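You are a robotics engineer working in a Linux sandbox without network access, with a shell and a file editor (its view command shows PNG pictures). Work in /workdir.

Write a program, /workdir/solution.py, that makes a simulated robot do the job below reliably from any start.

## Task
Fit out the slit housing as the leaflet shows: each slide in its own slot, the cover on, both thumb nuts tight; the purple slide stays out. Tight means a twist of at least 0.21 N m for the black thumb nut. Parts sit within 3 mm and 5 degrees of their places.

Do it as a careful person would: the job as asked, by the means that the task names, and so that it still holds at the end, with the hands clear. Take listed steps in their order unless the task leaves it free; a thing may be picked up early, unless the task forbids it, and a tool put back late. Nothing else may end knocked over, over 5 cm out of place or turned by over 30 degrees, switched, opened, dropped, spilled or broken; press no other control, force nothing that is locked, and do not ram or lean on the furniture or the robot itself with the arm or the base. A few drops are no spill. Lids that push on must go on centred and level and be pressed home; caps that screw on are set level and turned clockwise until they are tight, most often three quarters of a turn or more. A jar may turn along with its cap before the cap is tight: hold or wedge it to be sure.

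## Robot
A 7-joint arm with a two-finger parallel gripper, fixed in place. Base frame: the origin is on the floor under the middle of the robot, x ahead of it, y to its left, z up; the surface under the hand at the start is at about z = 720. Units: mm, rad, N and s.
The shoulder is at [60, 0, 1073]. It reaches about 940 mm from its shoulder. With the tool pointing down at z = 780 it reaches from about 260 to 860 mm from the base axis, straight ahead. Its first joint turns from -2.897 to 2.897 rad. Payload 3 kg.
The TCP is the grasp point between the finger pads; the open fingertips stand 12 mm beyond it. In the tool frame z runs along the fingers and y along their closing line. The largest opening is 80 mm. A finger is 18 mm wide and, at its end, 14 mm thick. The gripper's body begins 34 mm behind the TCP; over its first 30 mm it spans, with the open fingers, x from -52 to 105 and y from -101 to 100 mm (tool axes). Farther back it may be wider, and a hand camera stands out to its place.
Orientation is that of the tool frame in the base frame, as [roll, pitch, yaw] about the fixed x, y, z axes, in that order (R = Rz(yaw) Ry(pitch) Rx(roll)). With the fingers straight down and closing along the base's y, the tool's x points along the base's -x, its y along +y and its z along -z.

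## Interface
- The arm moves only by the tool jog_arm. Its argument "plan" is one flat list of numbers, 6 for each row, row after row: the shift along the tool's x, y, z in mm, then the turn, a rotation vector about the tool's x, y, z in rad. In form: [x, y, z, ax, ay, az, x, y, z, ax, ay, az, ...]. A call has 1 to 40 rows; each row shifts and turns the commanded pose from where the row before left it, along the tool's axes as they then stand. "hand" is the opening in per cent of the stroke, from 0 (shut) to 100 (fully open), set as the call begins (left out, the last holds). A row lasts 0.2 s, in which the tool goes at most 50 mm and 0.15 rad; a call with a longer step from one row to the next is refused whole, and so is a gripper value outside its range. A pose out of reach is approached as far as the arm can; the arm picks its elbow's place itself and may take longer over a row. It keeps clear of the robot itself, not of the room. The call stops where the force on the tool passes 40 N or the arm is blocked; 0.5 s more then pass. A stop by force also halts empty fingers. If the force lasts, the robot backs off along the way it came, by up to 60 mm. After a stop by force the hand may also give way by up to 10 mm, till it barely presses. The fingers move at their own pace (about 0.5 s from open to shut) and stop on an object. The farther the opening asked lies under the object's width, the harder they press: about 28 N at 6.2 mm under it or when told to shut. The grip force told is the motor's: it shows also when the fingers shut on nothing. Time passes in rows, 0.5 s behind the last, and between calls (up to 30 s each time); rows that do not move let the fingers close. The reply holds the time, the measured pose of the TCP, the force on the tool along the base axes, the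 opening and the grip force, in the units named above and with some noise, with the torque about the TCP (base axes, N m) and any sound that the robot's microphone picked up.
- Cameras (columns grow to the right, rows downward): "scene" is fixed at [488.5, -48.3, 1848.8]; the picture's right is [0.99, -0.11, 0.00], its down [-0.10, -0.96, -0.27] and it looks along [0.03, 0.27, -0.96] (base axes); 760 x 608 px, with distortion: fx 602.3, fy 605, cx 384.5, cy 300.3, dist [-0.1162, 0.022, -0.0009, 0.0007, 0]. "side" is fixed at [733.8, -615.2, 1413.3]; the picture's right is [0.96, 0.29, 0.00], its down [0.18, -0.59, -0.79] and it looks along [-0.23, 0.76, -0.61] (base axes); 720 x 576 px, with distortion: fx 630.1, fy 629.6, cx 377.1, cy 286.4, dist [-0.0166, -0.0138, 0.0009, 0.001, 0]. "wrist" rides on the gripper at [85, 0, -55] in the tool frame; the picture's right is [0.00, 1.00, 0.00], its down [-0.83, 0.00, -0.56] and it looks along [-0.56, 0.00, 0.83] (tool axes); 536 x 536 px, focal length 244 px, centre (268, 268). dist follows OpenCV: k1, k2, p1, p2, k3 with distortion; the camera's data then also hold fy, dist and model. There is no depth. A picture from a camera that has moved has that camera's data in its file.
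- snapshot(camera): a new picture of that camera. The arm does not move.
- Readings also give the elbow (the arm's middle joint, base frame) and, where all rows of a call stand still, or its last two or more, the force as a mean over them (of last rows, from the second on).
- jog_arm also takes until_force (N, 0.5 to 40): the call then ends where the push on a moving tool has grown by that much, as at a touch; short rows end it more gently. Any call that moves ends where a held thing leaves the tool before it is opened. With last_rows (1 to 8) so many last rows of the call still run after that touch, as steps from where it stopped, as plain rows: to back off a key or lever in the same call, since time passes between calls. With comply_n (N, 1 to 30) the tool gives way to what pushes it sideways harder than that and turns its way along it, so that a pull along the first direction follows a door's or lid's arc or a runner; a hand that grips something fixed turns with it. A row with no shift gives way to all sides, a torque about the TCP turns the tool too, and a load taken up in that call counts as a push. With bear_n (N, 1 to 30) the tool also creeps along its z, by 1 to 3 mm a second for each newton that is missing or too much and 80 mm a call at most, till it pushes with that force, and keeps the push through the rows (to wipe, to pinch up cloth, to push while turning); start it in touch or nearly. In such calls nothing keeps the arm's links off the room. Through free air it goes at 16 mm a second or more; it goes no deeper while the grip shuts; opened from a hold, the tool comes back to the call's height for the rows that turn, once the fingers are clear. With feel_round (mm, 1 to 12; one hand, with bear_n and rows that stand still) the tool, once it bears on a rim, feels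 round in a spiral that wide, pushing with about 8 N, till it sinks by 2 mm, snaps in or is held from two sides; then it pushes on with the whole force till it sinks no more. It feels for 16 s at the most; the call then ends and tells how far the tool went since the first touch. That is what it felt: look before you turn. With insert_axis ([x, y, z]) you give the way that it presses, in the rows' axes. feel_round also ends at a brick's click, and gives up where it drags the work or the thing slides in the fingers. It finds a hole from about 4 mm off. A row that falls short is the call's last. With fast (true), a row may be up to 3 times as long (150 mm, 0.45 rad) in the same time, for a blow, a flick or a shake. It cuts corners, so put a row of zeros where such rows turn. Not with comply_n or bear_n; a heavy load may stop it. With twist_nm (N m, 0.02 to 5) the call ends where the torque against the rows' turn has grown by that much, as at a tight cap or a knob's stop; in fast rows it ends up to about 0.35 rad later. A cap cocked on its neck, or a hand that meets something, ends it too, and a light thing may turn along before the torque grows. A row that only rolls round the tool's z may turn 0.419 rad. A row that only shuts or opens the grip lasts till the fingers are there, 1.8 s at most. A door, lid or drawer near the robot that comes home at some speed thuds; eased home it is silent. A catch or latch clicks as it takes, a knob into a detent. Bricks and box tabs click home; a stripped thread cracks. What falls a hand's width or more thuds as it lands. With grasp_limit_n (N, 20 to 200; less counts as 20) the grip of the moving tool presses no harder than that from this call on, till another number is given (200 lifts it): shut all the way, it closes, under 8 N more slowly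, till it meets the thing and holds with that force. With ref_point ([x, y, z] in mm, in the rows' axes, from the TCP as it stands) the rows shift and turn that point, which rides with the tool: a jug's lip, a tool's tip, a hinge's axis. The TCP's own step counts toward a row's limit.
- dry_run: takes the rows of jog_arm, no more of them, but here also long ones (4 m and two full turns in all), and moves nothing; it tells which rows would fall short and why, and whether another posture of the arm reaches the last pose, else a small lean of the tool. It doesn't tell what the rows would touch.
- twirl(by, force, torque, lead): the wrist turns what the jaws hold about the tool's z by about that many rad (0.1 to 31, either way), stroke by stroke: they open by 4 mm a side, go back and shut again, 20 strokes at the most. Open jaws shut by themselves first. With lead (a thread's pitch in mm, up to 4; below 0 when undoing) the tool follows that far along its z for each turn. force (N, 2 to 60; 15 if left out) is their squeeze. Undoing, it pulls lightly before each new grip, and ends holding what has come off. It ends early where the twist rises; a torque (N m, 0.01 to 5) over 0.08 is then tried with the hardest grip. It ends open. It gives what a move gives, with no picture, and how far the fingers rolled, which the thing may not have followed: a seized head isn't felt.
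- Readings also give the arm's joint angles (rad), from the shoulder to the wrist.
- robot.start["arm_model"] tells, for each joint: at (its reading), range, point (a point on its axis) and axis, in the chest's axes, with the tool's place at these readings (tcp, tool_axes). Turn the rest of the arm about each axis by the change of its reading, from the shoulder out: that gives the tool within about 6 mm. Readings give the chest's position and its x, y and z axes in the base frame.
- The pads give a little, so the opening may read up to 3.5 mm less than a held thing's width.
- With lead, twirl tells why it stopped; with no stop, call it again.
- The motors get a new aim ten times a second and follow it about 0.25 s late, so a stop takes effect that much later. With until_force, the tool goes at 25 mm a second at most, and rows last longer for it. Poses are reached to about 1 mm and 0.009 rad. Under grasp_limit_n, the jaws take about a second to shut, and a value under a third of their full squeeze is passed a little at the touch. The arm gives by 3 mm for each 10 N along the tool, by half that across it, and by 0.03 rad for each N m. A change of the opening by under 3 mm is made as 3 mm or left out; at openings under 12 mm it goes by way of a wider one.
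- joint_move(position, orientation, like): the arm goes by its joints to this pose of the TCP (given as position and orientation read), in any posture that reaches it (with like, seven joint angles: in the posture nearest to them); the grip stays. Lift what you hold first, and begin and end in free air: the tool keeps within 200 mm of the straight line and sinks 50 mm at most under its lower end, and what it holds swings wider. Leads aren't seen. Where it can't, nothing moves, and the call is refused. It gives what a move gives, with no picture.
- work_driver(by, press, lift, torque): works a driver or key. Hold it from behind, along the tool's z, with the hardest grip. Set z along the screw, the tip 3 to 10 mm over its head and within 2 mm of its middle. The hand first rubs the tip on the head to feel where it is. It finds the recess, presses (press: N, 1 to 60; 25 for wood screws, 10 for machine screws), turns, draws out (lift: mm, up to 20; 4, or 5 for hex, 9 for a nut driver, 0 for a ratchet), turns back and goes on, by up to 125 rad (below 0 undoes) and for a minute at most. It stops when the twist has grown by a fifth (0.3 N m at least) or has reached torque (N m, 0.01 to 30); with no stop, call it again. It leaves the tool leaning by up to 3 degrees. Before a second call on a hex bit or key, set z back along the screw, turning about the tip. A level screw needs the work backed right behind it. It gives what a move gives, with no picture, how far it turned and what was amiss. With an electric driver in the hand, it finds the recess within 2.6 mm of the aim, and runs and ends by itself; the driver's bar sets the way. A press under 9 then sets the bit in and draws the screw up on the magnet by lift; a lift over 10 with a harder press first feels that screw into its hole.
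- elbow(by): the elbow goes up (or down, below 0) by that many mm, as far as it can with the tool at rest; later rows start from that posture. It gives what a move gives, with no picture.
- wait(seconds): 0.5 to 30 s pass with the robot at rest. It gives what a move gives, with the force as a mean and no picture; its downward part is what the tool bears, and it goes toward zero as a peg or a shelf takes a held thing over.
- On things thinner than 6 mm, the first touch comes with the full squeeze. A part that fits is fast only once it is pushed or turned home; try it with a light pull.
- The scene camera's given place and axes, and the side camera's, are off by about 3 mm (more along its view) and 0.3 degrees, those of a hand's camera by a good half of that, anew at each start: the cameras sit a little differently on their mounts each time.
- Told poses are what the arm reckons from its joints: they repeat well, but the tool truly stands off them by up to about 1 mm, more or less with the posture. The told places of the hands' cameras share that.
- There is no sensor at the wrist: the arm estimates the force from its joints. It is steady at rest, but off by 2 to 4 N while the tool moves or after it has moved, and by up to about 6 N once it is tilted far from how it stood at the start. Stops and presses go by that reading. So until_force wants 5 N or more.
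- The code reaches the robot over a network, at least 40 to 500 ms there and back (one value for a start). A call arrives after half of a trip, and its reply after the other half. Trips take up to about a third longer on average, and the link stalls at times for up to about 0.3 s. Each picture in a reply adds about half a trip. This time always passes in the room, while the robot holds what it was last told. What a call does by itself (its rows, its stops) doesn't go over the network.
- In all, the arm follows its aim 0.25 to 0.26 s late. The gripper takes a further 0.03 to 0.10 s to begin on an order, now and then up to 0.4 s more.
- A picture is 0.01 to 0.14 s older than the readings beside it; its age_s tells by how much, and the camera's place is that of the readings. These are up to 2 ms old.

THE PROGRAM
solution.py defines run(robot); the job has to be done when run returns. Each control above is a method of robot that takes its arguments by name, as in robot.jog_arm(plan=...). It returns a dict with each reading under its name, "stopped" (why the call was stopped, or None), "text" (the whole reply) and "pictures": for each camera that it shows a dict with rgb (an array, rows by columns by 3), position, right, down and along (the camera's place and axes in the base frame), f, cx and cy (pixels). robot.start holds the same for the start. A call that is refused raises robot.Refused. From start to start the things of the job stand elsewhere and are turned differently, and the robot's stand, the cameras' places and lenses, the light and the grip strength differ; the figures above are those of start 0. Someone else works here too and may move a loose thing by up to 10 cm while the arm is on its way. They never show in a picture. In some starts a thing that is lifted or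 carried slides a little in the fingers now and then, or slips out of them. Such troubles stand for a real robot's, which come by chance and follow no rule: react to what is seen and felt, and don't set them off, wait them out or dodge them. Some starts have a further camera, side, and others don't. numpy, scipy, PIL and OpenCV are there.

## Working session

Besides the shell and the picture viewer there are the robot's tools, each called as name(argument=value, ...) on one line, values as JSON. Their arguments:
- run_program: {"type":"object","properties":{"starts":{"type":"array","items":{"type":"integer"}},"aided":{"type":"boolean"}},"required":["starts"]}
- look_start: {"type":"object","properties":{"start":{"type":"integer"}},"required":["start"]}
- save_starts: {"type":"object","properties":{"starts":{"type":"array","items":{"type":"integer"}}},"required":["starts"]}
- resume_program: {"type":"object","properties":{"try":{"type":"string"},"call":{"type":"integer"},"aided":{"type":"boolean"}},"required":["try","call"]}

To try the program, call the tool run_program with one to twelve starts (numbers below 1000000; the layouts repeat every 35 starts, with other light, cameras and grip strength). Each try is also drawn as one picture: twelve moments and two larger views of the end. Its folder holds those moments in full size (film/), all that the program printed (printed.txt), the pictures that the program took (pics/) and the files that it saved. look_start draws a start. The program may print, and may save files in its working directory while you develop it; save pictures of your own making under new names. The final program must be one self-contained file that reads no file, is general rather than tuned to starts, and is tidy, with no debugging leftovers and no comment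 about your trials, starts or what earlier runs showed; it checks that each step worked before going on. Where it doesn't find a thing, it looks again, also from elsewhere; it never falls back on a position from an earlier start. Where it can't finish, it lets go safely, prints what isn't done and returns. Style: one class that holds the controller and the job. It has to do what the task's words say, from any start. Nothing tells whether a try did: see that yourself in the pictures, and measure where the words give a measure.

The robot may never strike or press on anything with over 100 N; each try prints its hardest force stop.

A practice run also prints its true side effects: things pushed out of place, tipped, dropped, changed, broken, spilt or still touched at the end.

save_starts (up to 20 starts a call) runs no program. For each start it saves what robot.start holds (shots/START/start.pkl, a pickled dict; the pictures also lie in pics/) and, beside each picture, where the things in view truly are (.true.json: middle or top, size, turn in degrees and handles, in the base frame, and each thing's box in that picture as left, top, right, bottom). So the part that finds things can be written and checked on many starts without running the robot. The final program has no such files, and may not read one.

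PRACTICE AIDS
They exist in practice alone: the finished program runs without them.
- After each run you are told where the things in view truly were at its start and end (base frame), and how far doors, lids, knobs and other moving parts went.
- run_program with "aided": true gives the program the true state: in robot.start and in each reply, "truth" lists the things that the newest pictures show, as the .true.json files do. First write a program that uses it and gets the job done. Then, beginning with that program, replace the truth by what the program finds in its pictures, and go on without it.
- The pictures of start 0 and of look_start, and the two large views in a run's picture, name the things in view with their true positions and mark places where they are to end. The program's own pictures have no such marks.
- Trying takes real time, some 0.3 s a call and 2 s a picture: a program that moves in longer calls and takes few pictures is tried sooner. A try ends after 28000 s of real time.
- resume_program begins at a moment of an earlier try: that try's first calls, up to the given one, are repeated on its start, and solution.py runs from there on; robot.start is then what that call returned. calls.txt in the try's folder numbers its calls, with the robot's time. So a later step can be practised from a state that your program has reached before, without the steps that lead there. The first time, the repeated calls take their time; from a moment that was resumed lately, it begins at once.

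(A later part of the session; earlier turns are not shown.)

View /workdir/v/scene_0.png

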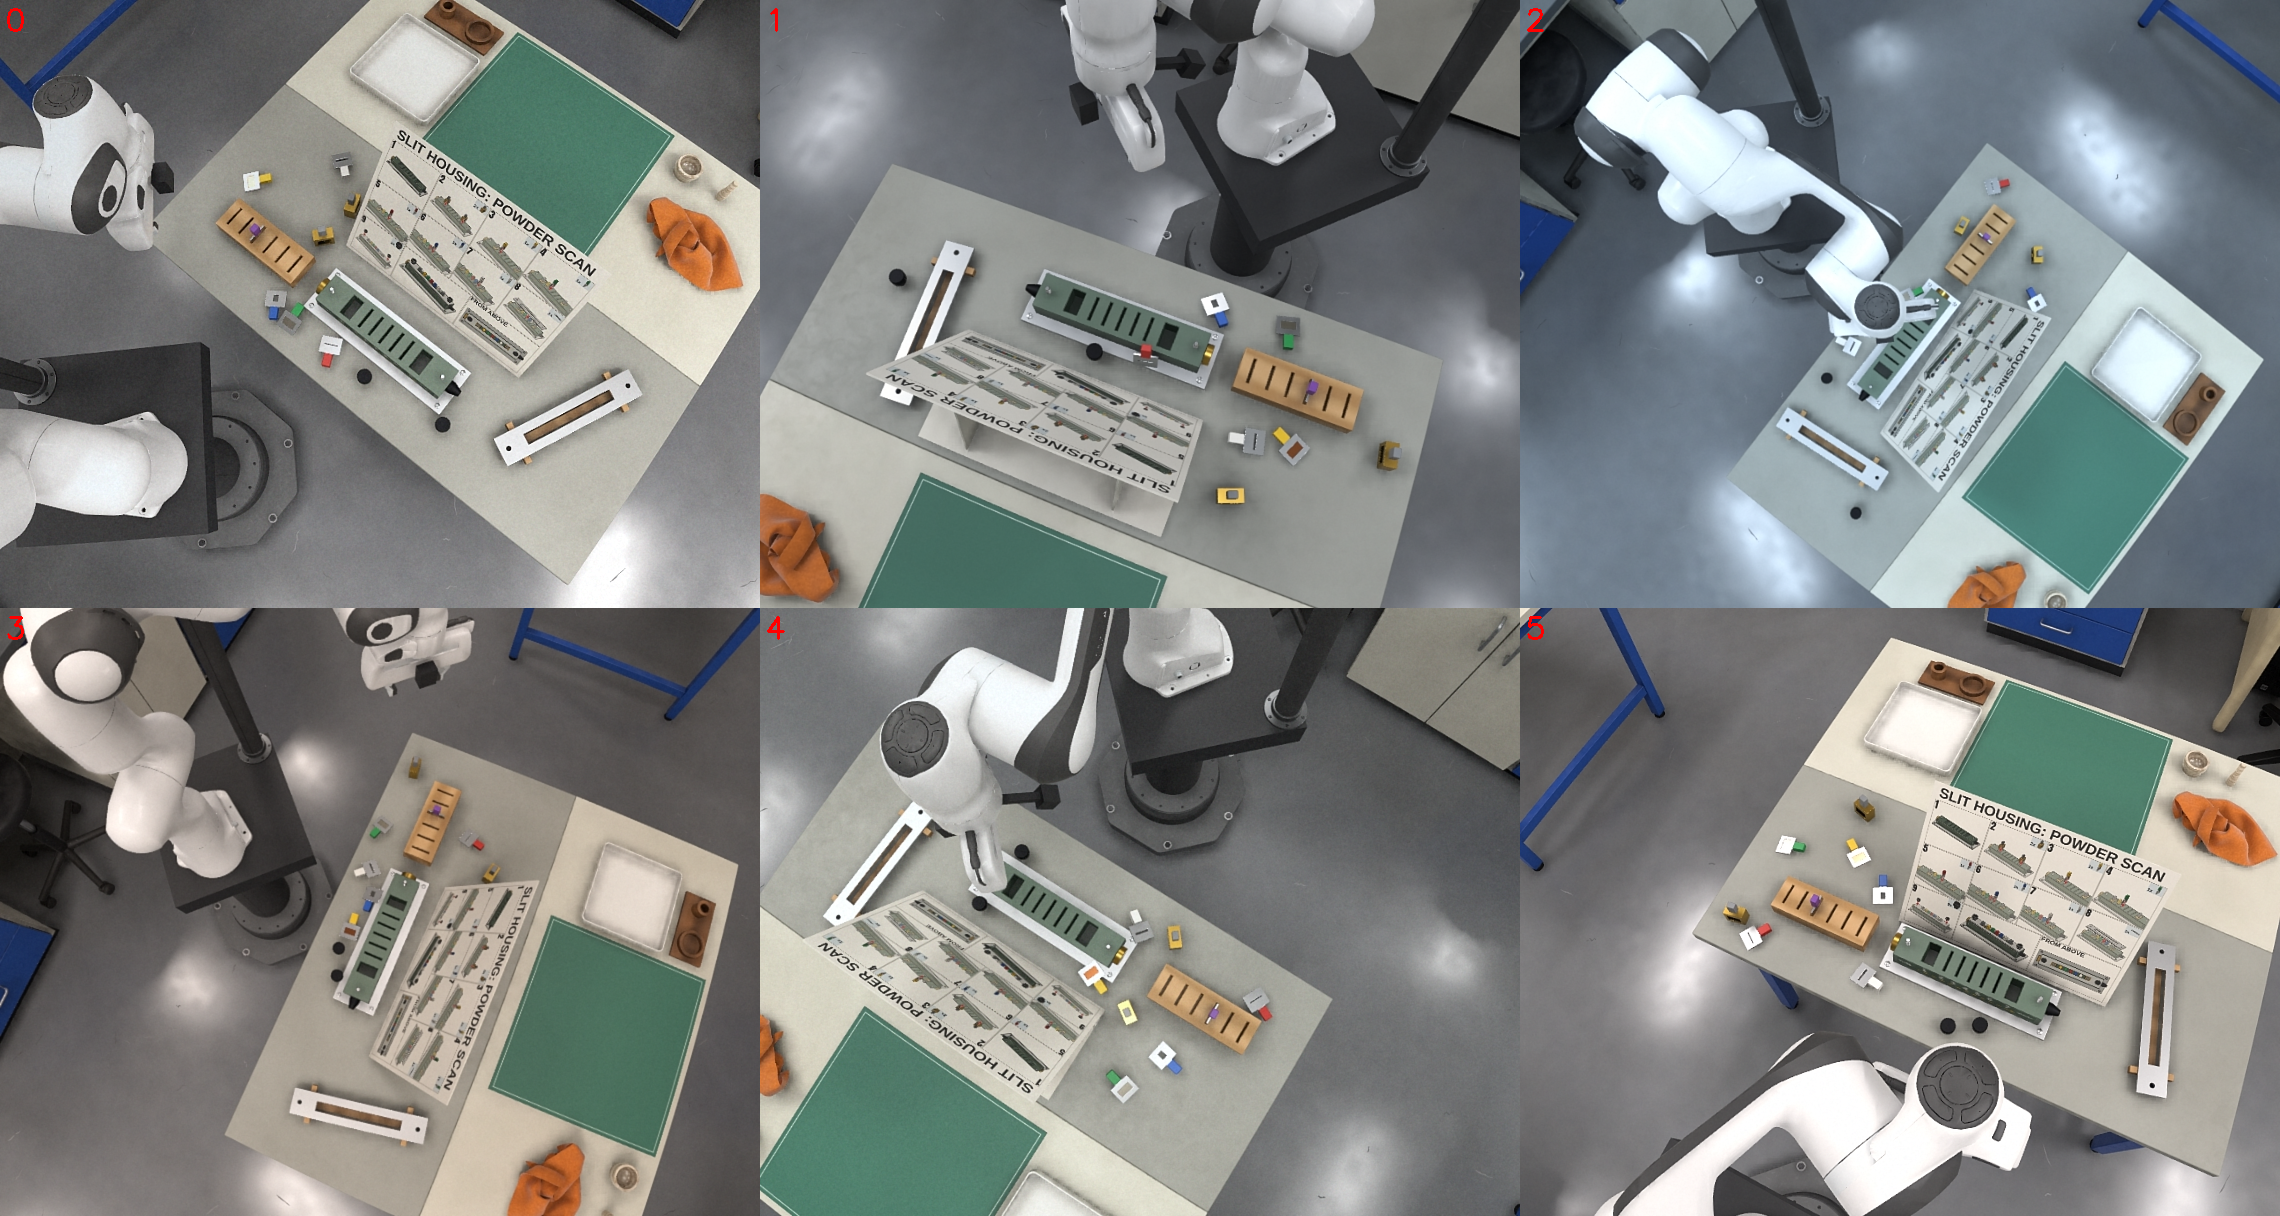

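View /workdir/v/side_0.png

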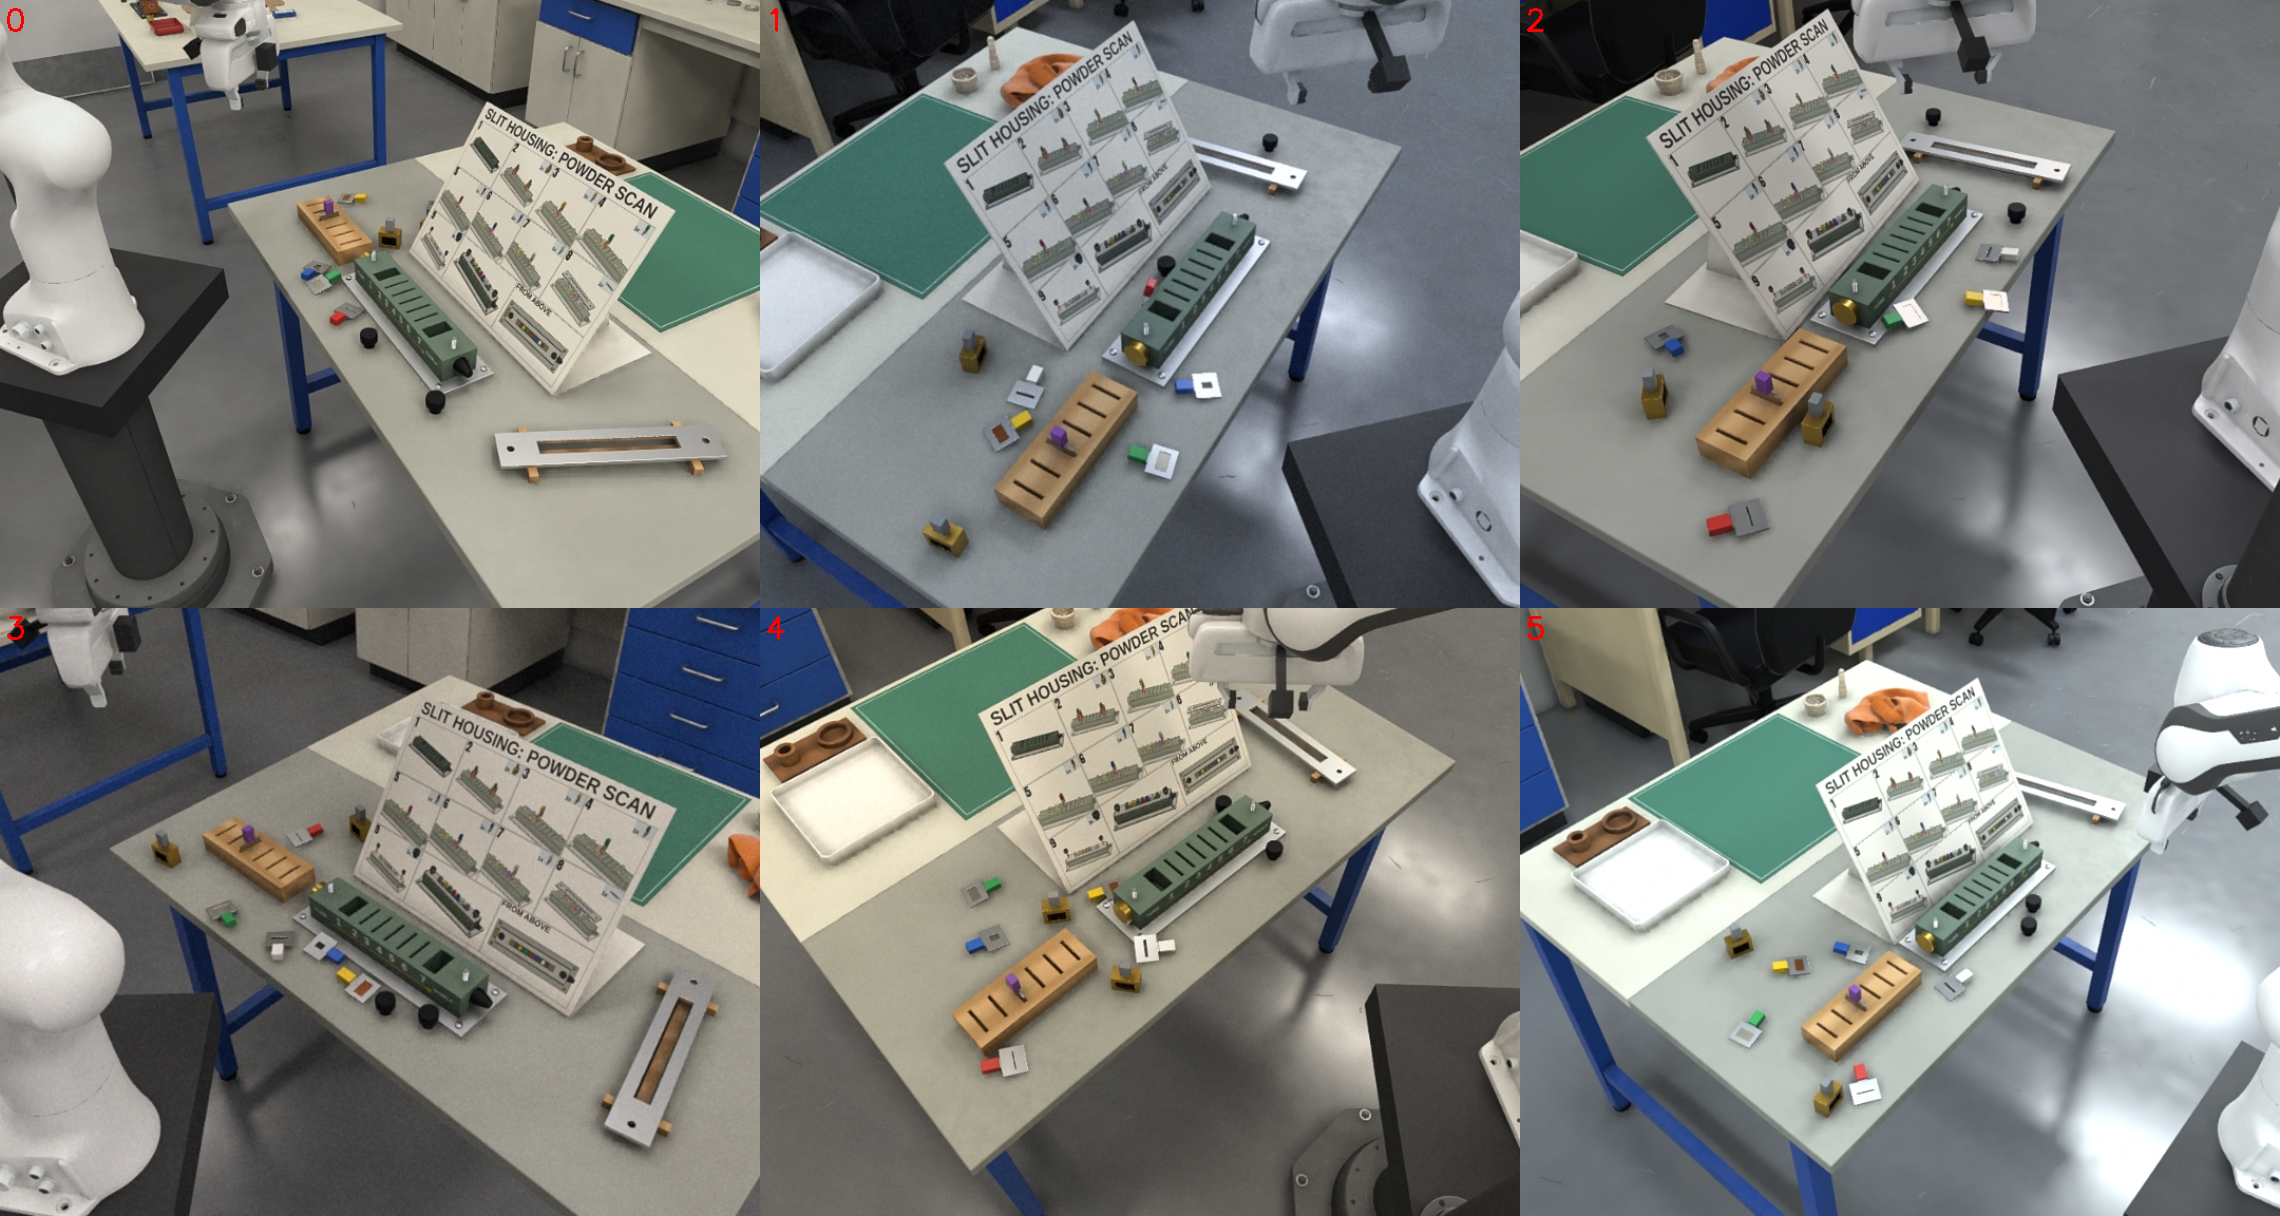

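```bash
cd /workdir; cat > tr.py <<'E'
import json,sys,numpy as np
def truth(s):
    seen={}
    for c in ['scene','side','wrist']:
        try: d=json.load(open(f'shots/{s}/pics/000_{c}.true.json'))
        except: continue
        for t in d['things']:
            seen.setdefault((t['name'],tuple(t['centre'])),t)
    return [seen[k] for k in sorted(seen)]
if __name__=='__main__':
  import pickle
  for s in range(35):
    T=truth(s); d=pickle.load(open(f'shots/{s}/start.pkl','rb'))
    out=[]
    for t in T:
        n=t['name'].split()[0][:3]; r=np.hypot(t['centre'][0]-60,t['centre'][1])
        if t['name']=='slide block': n='BLK'
        if t['name']=='cover rest': continue
        out.append(f"{n}{r:.0f}"+(f"(t{t['tilt']},z{t['centre'][2]:.0f})" if t['tilt'] not in (0,83) or (t['tilt']==0 and n in('yel','gre','red','blu','whi')) else ''))
    print(s,list(d['pictures']) if len(d['pictures'])!=3 else '',[round(x) for x in d['position']],' '.join(out))
E
python3 tr.py
```

```text
0  [164, 389, 997] bla422 bla537 blu371 bra534 bra621 gre374(t77,z728) pur472 red386 BLK468 slo771 whi690 yel591
1  [376, 125, 1091] bla524 bla704 blu371 bra633 bra670 gre402 lea657 red494(t14,z757) slo687 whi581 yel585
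2  [387, 292, 1030] bla462 bla788 blu732 bra518 bra712 gre450(t81,z732) lea670 pur577 red611 BLK569 slo625 whi413 yel365(t81,z725)
3  [27, 513, 1047] bla384 bla422 blu393(t90,z727) bra527 bra657 gre399 pur534 red619 BLK526 slo689 whi367 yel378
4  [398, 394, 1038] bla486 bla612 blu797 bra575 bra713 gre842 lea751 red723 slo692 whi551(t90,z728) yel660(t93,z728)
5  [361, -178, 1017] bla500 bla540 blu690 bra607 bra857 gre761 red565 slo811 whi508 yel759
6  [168, 385, 1010] bla521 bla870 blu537 bra475 bra639 gre719 pur568 red593(t90,z727) BLK565 slo832 whi458 yel497
7  [413, 300, 1048] bla503 bla553 blu627(t12,z749) bra513 bra482 gre685 lea749 pur595 red734 BLK592 slo808 whi558 yel484
8  [389, 402, 994] bla622 bla734 blu782 bra704 bra693 gre493 lea814 red708(t76,z729) slo837 whi583(t89,z727) yel547(t90,z728)
9  [205, 485, 1083] bla501 bla715 blu391 bra628 bra563 gre386(t94,z728) pur509 red515 BLK502 slo638 whi669 yel350
10  [15, 534, 1055] bla473 bla499 blu662 bra561 bra456 gre786 pur582 red678 slo788 whi597(t91,z728) yel724
11  [175, 480, 987] bla648 bla736 blu487 bra740 bra460 gre636(t90,z728) lea818 pur545 red691(t89,z727) BLK545 slo863 whi567 yel469
12  [485, 10, 1019] bla643 bla571 blu571 bra375 bra371 gre679 lea644 pur457 red596 BLK453 slo728 whi575 yel408(t92,z728)
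13  [390, 130, 1040] bla504 bla595 blu570 bra455 bra702 gre583 lea716 red453(t94,z728) slo755 whi400 yel464(t93,z729)
14  [205, 458, 1088] bla508 bla582 blu703 bra508 bra740 gre493(t90,z728) pur600 red760 BLK594 slo781 whi451 yel668
15  [112, -463, 1041] bla629 bla552 blu527 bra579 bra719 gre528 red562(t93,z728) slo826 whi574(t90,z728) yel684
16  [507, 48, 1012] bla525 bla605 blu633 bra466 bra795 gre460 lea748 red518 slo812 whi496 yel737
17  [476, 60, 1068] bla438 bla572 blu505 bra623 bra605 gre702 red430 slo675 whi654 yel398
18  [400, 335, 992] bla453 bla521 blu685 bra446 bra371 gre571(t88,z727) lea700 pur577 red734 BLK569 slo677 whi420 yel409
19  [158, 341, 1013] bla477 bla582 blu645 bra541 bra496 gre742 pur621 red598 BLK614 slo784 whi539(t90,z727) yel493(t91,z728)
20  [454, 326, 1003] bla594 bla722 blu480 bra594 bra857 gre669 lea814 pur630 red682 BLK625 slo875 whi791 yel501
21  [76, 374, 1071] bla551 bla574 blu706 bra821 bra810 gre763 pur600 red505 BLK593 slo794 whi620 yel702
22  [487, 127, 1033] bla442 bla438 blu383 bra420 bra638 gre548(t90,z728) lea688 pur542 red670 BLK535 slo700 whi472 yel424(t89,z727)
23  [76, 410, 1026] bla512 bla811 blu426 bra496 bra610 gre620(t17,z748) pur554 red426 BLK548 slo729 whi458 yel705
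24  [239, 416, 993] bla577 bla656 blu670(t89,z727) bra680 bra522 gre569 pur618 red750 BLK614 slo863 whi517 yel705(t74,z730)
25  [411, 85, 1033] bla460 bla535 blu457(t93,z728) bra472 bra598 gre710 lea703 red611 slo758 whi504 yel445
26  [455, 229, 1007] bla616 bla652 blu729 bra484 bra708 gre464 lea765 pur582 red478 BLK577 slo741 whi524(t90,z727) yel550
27  [410, 223, 1053] bla559 bla804 blu672(t86,z727) bra745 bra759 gre556 red686 slo774 whi668(t95,z729) yel500
28  [523, 83, 1020] bla537 bla609 blu712 bra470 bra492 gre807 lea740 red560 slo762 whi431 yel817
29  [377, 350, 1048] bla468 bla456 blu753 bra762 bra595 gre420 lea682 pur577 red534 BLK570 slo702 whi721 yel390
30  [381, -301, 1081] bla591 bla731 blu545 bra517 bra654 gre703 pur620 red490 BLK617 slo817 whi850 yel689(t86,z727)
31  [26, 556, 1083] bla388 bla503 blu467 bra667 bra599 gre681 pur534 red518 BLK526 slo656 whi555 yel723
32  [393, 117, 1022] bla519 bla528 blu747 bra433 bra389 gre608 lea657 red688 slo672 whi399 yel379(t82,z726)
33  [138, 441, 998] bla543 bla588 blu611 bra710 bra856 gre722 pur646 red533 BLK641 slo788 whi858 yel513
34  [240, 340, 988] bla778 bla844 blu404 bra780 bra618 gre553(t109,z739) pur535 red403 BLK530 slo738 whi479(t88,z727) yel646
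```

```bash
cd /workdir; cat > base.py <<'E'
import numpy as np, os, sys, time
from scipy.spatial.transform import Rotation as Rot
def pose(r):
    return np.array(r['position'],float), Rot.from_euler('xyz',r['orientation']).as_matrix()
def down(yaw,tilt=0.0):
    """tool down, camera looking along yaw; tilt>0 swings the fingers toward yaw"""
    return Rot.from_euler('z',yaw).as_matrix()@Rot.from_euler('y',-tilt).as_matrix()@np.diag([-1.,1,-1])
class A:
    def __init__(s,robot):
        s.r=robot; s.last=robot.start; s.p,s.R=pose(s.last)
    def rows(s,p,R,step=40,rstep=0.14):
        d=np.asarray(p,float)-s.p; rv=Rot.from_matrix(s.R.T@R).as_rotvec()
        n=int(max(1,np.ceil(np.linalg.norm(d)/step),np.ceil(np.linalg.norm(rv)/rstep)))
        out=[];Rc=s.R
        for i in range(n):
            out+=list(Rc.T@d/n)+list(rv/n); Rc=Rc@Rot.from_rotvec(rv/n).as_matrix()
        return [float(x) for x in out]
    def go(s,p,R,step=40,**k):
        s.last=s.r.jog_arm(plan=s.rows(p,R,step),**k)
        q,Q=pose(s.last)
        print('go',np.round(p,1),'err',np.round(q-p,1),np.round(Rot.from_matrix(Q@R.T).as_rotvec(),4),s.last['stopped'],s.last['ft_force'],s.last['width'],s.last['joint angles'],s.last['clock'],list(s.last['pictures']))
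        s.p,s.R=(q,Q) if s.last['stopped'] else (np.array(p,float),R)
        return s.last
E
cat > prog.py <<'E'
def run(robot):
    print(os.getcwd(),os.listdir('.'),[m for m in dir(robot) if m[0]!='_'])
    a=A(robot)
    y=np.radians(45); u=np.array([np.cos(y),np.sin(y),0]); v=np.array([-u[1],u[0],0]); Z=np.array([0,0,1.])
    L=np.array([600,374,0.])
    r=a.go(L-u*230+Z*980,down(y,0.3)); print(r['text']); print(r.keys())
    robot.snapshot(camera='wrist')
    for dv in (120,0,-120):
        for du,z in((-110,920),(-150,840)):
            a.go(L+u*du+v*dv+Z*z,down(y,0.45)); r=robot.snapshot(camera='wrist')
    print(r['text']); print(r.keys())
    H=np.array([460,245,0.])
    for dv in (120,0,-120):
        a.go(H+v*dv-u*20+Z*850,down(y,0)); robot.snapshot(camera='wrist')
        a.go(H+v*dv+u*40+Z*880,down(y,-0.3)); robot.snapshot(camera='wrist')
    a.go(H+Z*950,down(y,0))
    for p in ([282,297,790],[275,544,790],[398,578,840]):
        a.go([p[0],p[1],900],down(y,0)); a.go(p,down(y,0)); robot.snapshot(camera='wrist'); a.go([p[0],p[1],900],down(y,0))
    robot.snapshot(camera='side')
E
cat base.py prog.py > solution.py
```

```text
(no output)
```

run_program(starts=[1])

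```text
start 1: the program ran to its end; ended at 41 s after 40 calls; force stops 1, the hardest at 40 N; side effects: none; picture: runs/004_start1/film.png
truly, at the start (base frame, mm): yellow attenuator slide middle [275.0, 544.0, 725.0], turned -71.0 degrees; green nickel filter slide middle [190.0, 380.0, 725.0], turned 61.0 degrees; red divergence slit slide middle [429.0, 329.0, 757.0], turned -123.0 degrees; blue beam mask slide middle [282.0, 297.0, 725.0], turned 84.0 degrees; white scatter slit slide middle [334.0, 512.0, 725.0], turned -33.0 degrees; brass foil cassette middle [142.0, 628.0, 749.0], turned 143.0 degrees; brass foil cassette middle [398.0, 578.0, 749.0], turned 66.0 degrees; slotted cover middle [737.0, 119.0, 737.0], turned 50.0 degrees; black thumb nut middle [501.0, 283.0, 733.0], turned -168.0 degrees; black thumb nut middle [764.0, 23.0, 733.0], turned 55.0 degrees; leaflet middle [600.0, 374.0, 853.0], turned -45.0 degrees
truly, at the end (base frame, mm): yellow attenuator slide middle [275.0, 544.0, 725.0], turned -71.0 degrees; green nickel filter slide middle [190.0, 380.0, 725.0], turned 61.0 degrees; red divergence slit slide middle [429.0, 329.0, 757.0], turned -123.0 degrees; blue beam mask slide middle [282.0, 297.0, 725.0], turned 84.0 degrees; white scatter slit slide middle [334.0, 512.0, 725.0], turned -33.0 degrees; brass foil cassette middle [142.0, 628.0, 749.0], turned 143.0 degrees; brass foil cassette middle [398.0, 578.0, 749.0], turned 66.0 degrees; slotted cover middle [737.0, 119.0, 737.0], turned 50.0 degrees; black thumb nut middle [501.0, 283.0, 733.0], turned -168.0 degrees; black thumb nut middle [764.0, 23.0, 733.0], turned 55.0 degrees; purple pinhole slide middle [215.0, 485.0, 759.0], turned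 -45.0 degrees; slide block middle [226.0, 474.0, 736.0], turned -45.0 degrees; leaflet middle [602.0, 377.0, 853.0], turned -46.0 degrees; cloth tray middle [569.0, 845.0, 732.0], turned 135.0 degrees
[-1.1, -1.4, 0.2] 79.9 [0.552, 0.12, 0.246, 2.618, -0.084, 0.405, 0.087] 15.5 []
go [403.4 358.1 880. ] err [-0.4 -0.1  0.8] [-0.0003  0.0025  0.0007] None [-0.5, -1.8, 0.2] 79.9 [0.562, 0.297, 0.246, 2.178, -0.077, 0.979, 0.075] 17.2 []
go [445.9 230.9 850. ] err [-0.3 -0.9  0.4] [ 0.0025 -0.0003  0.0002] None [-2.1, 0.9, 1.7] 79.9 [0.37, 0.148, 0.159, 2.571, -0.051, 0.422, -0.213] 19.1 []
go [488.3 273.3 880. ] err [-0.6 -0.2  0.8] [-0.0024 -0.0024  0.0033] None [-2.1, -0.8, 0.0] 79.9 [0.435, 0.316, 0.155, 2.14, -0.131, 0.988, -0.11] 20.9 []
go [530.7 146.  850. ] err [-0.1 -0.4  0.3] [-0.0011 -0.004   0.0052] None [-0.9, -0.6, 0.9] 79.9 [0.206, 0.239, 0.087, 2.428, -0.051, 0.475, -0.454] 22.9 []
go [573.1 188.4 880. ] err [-0.4 -0.  -0.7] [0.0038 0.0038 0.0005] None [-1.9, -1.5, 2.4] 79.9 [0.356, 0.403, 0.028, 2.004, -0.145, 1.019, -0.309] 24.6 []
go [460. 245. 950.] err [-0.6 -0.5 -0.3] [ 0.0025 -0.0017 -0.0018] None [-2.5, -0.7, 0.5] 79.9 [0.417, -0.052, 0.133, 2.48, 0.012, 0.71, -0.244] 26.6 []
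go [282 297 900] err [-1.1 -1.  -0.4] [ 0.001  -0.0032 -0.0018] None [0.7, 1.0, -0.4] 79.9 [0.611, -0.209, 0.349, 2.819, 0.138, 0.52, 0.049] 28.4 []
go [282 297 790] err [-0.6 -0.1 -0.4] [0.0004 0.0004 0.0002] None [-1.6, -1.1, -0.6] 79.9 [0.625, 0.218, 0.227, 2.78, -0.321, 0.155, 0.379] 29.7 []
go [282 297 900] err [-0.8  0.  -0.2] [ 0.0025 -0.0003  0.0002] None [-0.6, -1.9, 0.1] 79.9 [0.529, -0.215, 0.44, 2.815, 0.183, 0.525, 0.016] 31.4 []
go [275 544 900] err [-1.1 -0.5 -0.2] [-0.0011 -0.0011 -0.0018] None [-0.7, -0.6, 2.7] 79.9 [0.698, 0.387, 0.51, 2.082, -0.281, 0.738, 0.602] 33.6 []
go [275 544 790] err [-1.7 -0.7 -0.4] [ 0.0011 -0.0017  0.0002] None [-0.9, -0.8, 2.1] 79.9 [0.813, 0.613, 0.365, 2.059, -0.41, 0.538, 0.689] 34.9 []
go [275 544 900] err [-0.9 -0.8 -0.1] [ 0.0025 -0.0003  0.0002] None [-3.2, 0.1, 0.2] 79.9 [0.726, 0.38, 0.48, 2.087, -0.26, 0.73, 0.586] 36.7 []
go [398 578 900] err [-0.6 -0.4 -0.7] [-0.0003  0.0025  0.0002] None [-2.9, -0.1, 0.4] 79.9 [0.688, 0.602, 0.407, 1.723, -0.291, 0.88, 0.433] 38.2 []
go [398 578 840] err [-1.1 -0.7 36.1] [ 0.0018 -0.001   0.0002] stopped in row 2: the force on the tool passed its limit at 40 N (the readings are from after the stop); the commanded pose is now the measured one [-1.4, -1.0, 0.7] 79.9 [0.698, 0.637, 0.391, 1.73, -0.311, 0.836, 0.445] 39.4 []
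go [398 578 900] err [ 0.6 -0.2 -0.2] [0.0011 0.0011 0.0002] None [-2.5, -0.9, -0.4] 79.9 [0.689, 0.602, 0.403, 1.721, -0.291, 0.88, 0.431] 40.7 []
```

```bash
cd /workdir; ls runs/004_start1 runs/004_start1/pics | tr '\n' ' '; head -c 2500 runs/004_start1/printed.txt; cat > mont.py <<'E'
import cv2,sys,numpy as np
def mont(files,out,cols=3,scale=1.0,crop=None):
    ims=[]
    for f in files:
        im=cv2.imread(f) if isinstance(f,str) else f
        if crop: im=im[crop[1]:crop[3],crop[0]:crop[2]]
        im=cv2.resize(im,None,fx=scale,fy=scale,interpolation=cv2.INTER_CUBIC if scale>1 else cv2.INTER_AREA)
        if isinstance(f,str): cv2.putText(im,f.split('/')[-1][:-4],(3,14),0,0.5,(0,0,255),1)
        ims.append(im)
    h=max(i.shape[0] for i in ims);w=max(i.shape[1] for i in ims)
    ims=[cv2.copyMakeBorder(i,0,h-i.shape[0],0,w-i.shape[1],0) for i in ims]
    while len(ims)%cols: ims.append(np.zeros_like(ims[0]))
    cv2.imwrite(out,np.vstack([np.hstack(ims[i:i+cols]) for i in range(0,len(ims),cols)]))
if __name__=='__main__':
    mont(sys.argv[4:],sys.argv[1],int(sys.argv[2]),float(sys.argv[3]))
E
python3 mont.py v/a.png 3 1 $(ls runs/004_start1/pics/*wrist.png | sed -n 2,7p)
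```

```text
runs/004_start1: calls.txt film film.png pics printed.txt solution.py  runs/004_start1/pics: 000_scene.json 000_scene.png 000_side.json 000_side.png 000_wrist.json 000_wrist.png 002_wrist.json 002_wrist.png 004_wrist.json 004_wrist.png 007_wrist.json 007_wrist.png 009_wrist.json 009_wrist.png 011_wrist.json 011_wrist.png 014_wrist.json 014_wrist.png 016_wrist.json 016_wrist.png 018_wrist.json 018_wrist.png 021_wrist.json 021_wrist.png 023_wrist.json 023_wrist.png 025_wrist.json 025_wrist.png 028_wrist.json 028_wrist.png 030_wrist.json 030_wrist.png 035_wrist.json 035_wrist.png 040_wrist.json 040_wrist.png 045_wrist.json 045_wrist.png 047_side.json 047_side.png /workdir/runs/004_start1 ['.link', 'solution.py', 'printed.txt', 'pics'] ['Refused', 'start']
go [437.4 211.4 980. ] err [0.1 0.  0.4] [-0.0031 -0.0017  0.0021] None [-1.4, -1.6, -0.1] 79.9 [0.794, -0.323, -0.321, 2.766, -0.033, 0.396, -0.284] 1.9 []
clock: 1.9
position: [437.5, 211.4, 980.4]
orientation: [-3.138, 0.299, -2.353]
ft_force: [-1.4, -1.6, -0.1]
wrist_torque: [0.13, -0.16, 0.12]
width: 79.9
gripper_force: 0.1
joint angles: [0.794, -0.323, -0.321, 2.766, -0.033, 0.396, -0.284]
elbow: [59.9, -36.9, 1398.1]
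joints allow a turn about the tool's z of: [3.142, -4.189]
chest position: [0.2, 0.3, 1073.1]
chest axes: [[1.0, 0.0, -0.0002], [0.0, 1.0, -0.0001], [0.0002, 0.0001, 1.0]]
dict_keys(['stopped', 'text', 'clock', 'position', 'orientation', 'ft_force', 'wrist_torque', 'width', 'gripper_force', 'joint angles', 'elbow', "joints allow a turn about the tool's z of", 'chest position', 'chest axes', 'pictures'])
go [437.4 381.1 920. ] err [-0.4 -0.2 -0.5] [-0.003  -0.0016 -0.0034] None [-1.4, -1.6, -0.7] 79.9 [1.021, 0.134, -0.195, 2.548, 0.175, 0.014, -0.126] 4.0 []
go [409.1 352.8 840. ] err [-0.3 -0.7 -0.8] [-0.0023 -0.0023 -0.0014] None [-2.8, -0.7, 0.4] 79.9 [0.709, 0.311, 0.138, 2.642, 0.246, -0.267, -0.208] 5.7 []
go [522.2 296.2 920. ] err [-0.6  0.2  0.5] [-0.0024  0.0004  0.0025] None [-1.8, -0.8, -0.8] 79.9 [0.058, 0.176, 0.525, 2.499, 0.211, 0.052, -0.442] 7.6 []
go [493.9 267.9 840. ] err [-0.3 -0.5 -0.3] [-0.0023 -0.0023  0.0006] None [-1.3, -1.9, 0.6] 79.9 [0.065, 0.36, 0.485, 2.597, 0.178, -0.213, -0.483] 9.3 []
go [607.1 211.4 920. ] err [-0.1 -0.6  0.7] [-0.0018  0.001   0.0019] None [-0.9, 1.2, -0.8] 79.9 [-0.337, 0.304, 0.688, 2.356, 0.112, 0.15, -0.604] 11.2 []
go [578.8 183.1 840. ] err [-0.4  0.5  0.3] [-0.0023 -0.0023 -0.0004] None [-3.4, -1.0, 0.2] 79.9 [-0.3, 0.454, 0.593, 2.454, 0.058, -0.08, -0.648] 13.0 []
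taken
dict_keys(['stopped', 'text', 'taken', 'pictures'])
go [361.  315.7 850. ] err [-1.2 -0.4  0.9] [-0.0004 -0.0047  0.0002] None [-1.1, -1.4, 0.2] 79.9 [0.552, 0.12, 0.246, 2.618, -0.084, 0.405, 0.087] 15.5 []
go [403.4 358.1 880. ] err [-0.4 -0.1  0.8] [-0.0003  0.0025  0.0007] None [-0.5, -1.8, 0.2] 79.9 [0.562, 0.297, 0.246, 2.178, -0.077, 0.979, 0.075] 17.2 []
go [445.9 230.9 850. ] err [-0.3 -0.9  0.4] [ 0.0025 -0.0003  0.0002] None [-2.1, 0.9, 1.7] 79.9 [0.37, 0.148, 0.159, 2.571, -0.051, 0.422, -0.213] 19.1 []
go [488.3 273.3 880. ] err [-0.6 -0.2  0.8] [-0.0024 -0.0024  0.0033] None [-2.1, -0.8, 0.0] 79.9 [0.43
```

View /workdir/v/a.png

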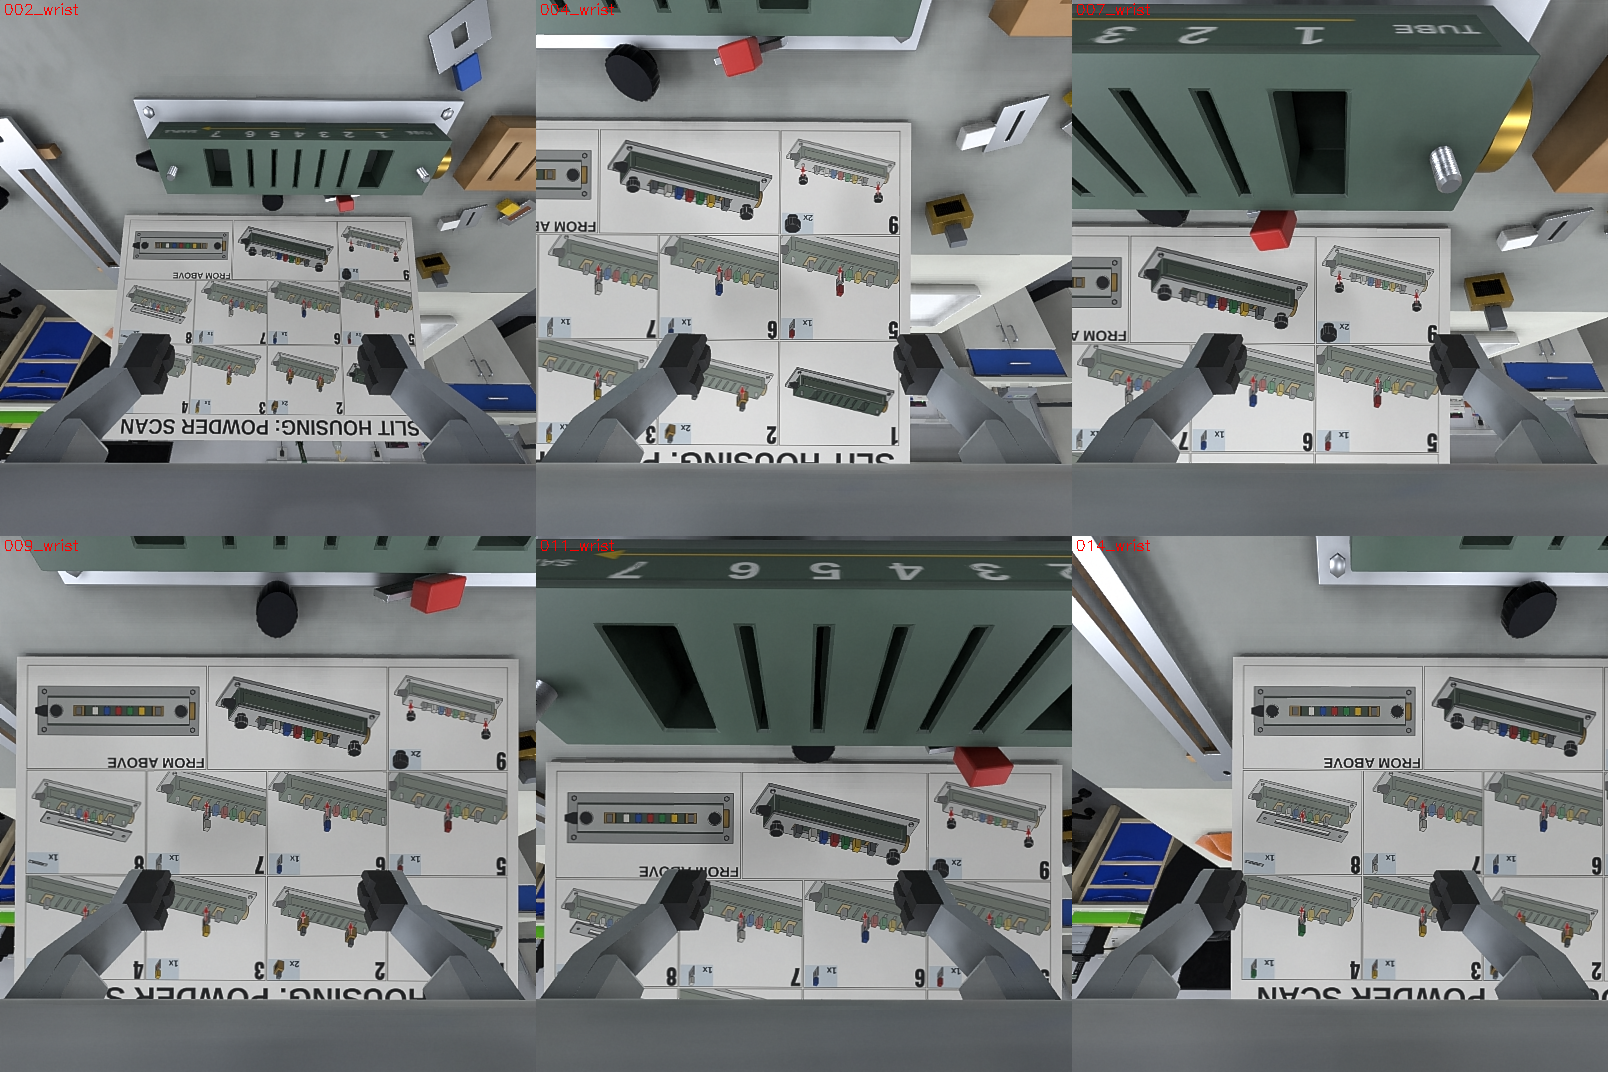

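```bash
cd /workdir; python3 -c "
import cv2,numpy as np
a=cv2.imread('runs/004_start1/pics/011_wrist.png')[220:450][::-1,::-1]
b=cv2.imread('runs/004_start1/pics/004_wrist.png')[120:460,0:380][::-1,::-1]
a=cv2.resize(a,None,fx=3,fy=3,interpolation=cv2.INTER_CUBIC);b=cv2.resize(b,None,fx=2.5,fy=2.5,interpolation=cv2.INTER_CUBIC)
from mont import mont
mont([a,b],'v/a.png',1)
"; python3 mont.py v/b.png 3 1 runs/004_start1/pics/0{21,23,28,35,40,45}_wrist.png
```

```text
(no output)
```

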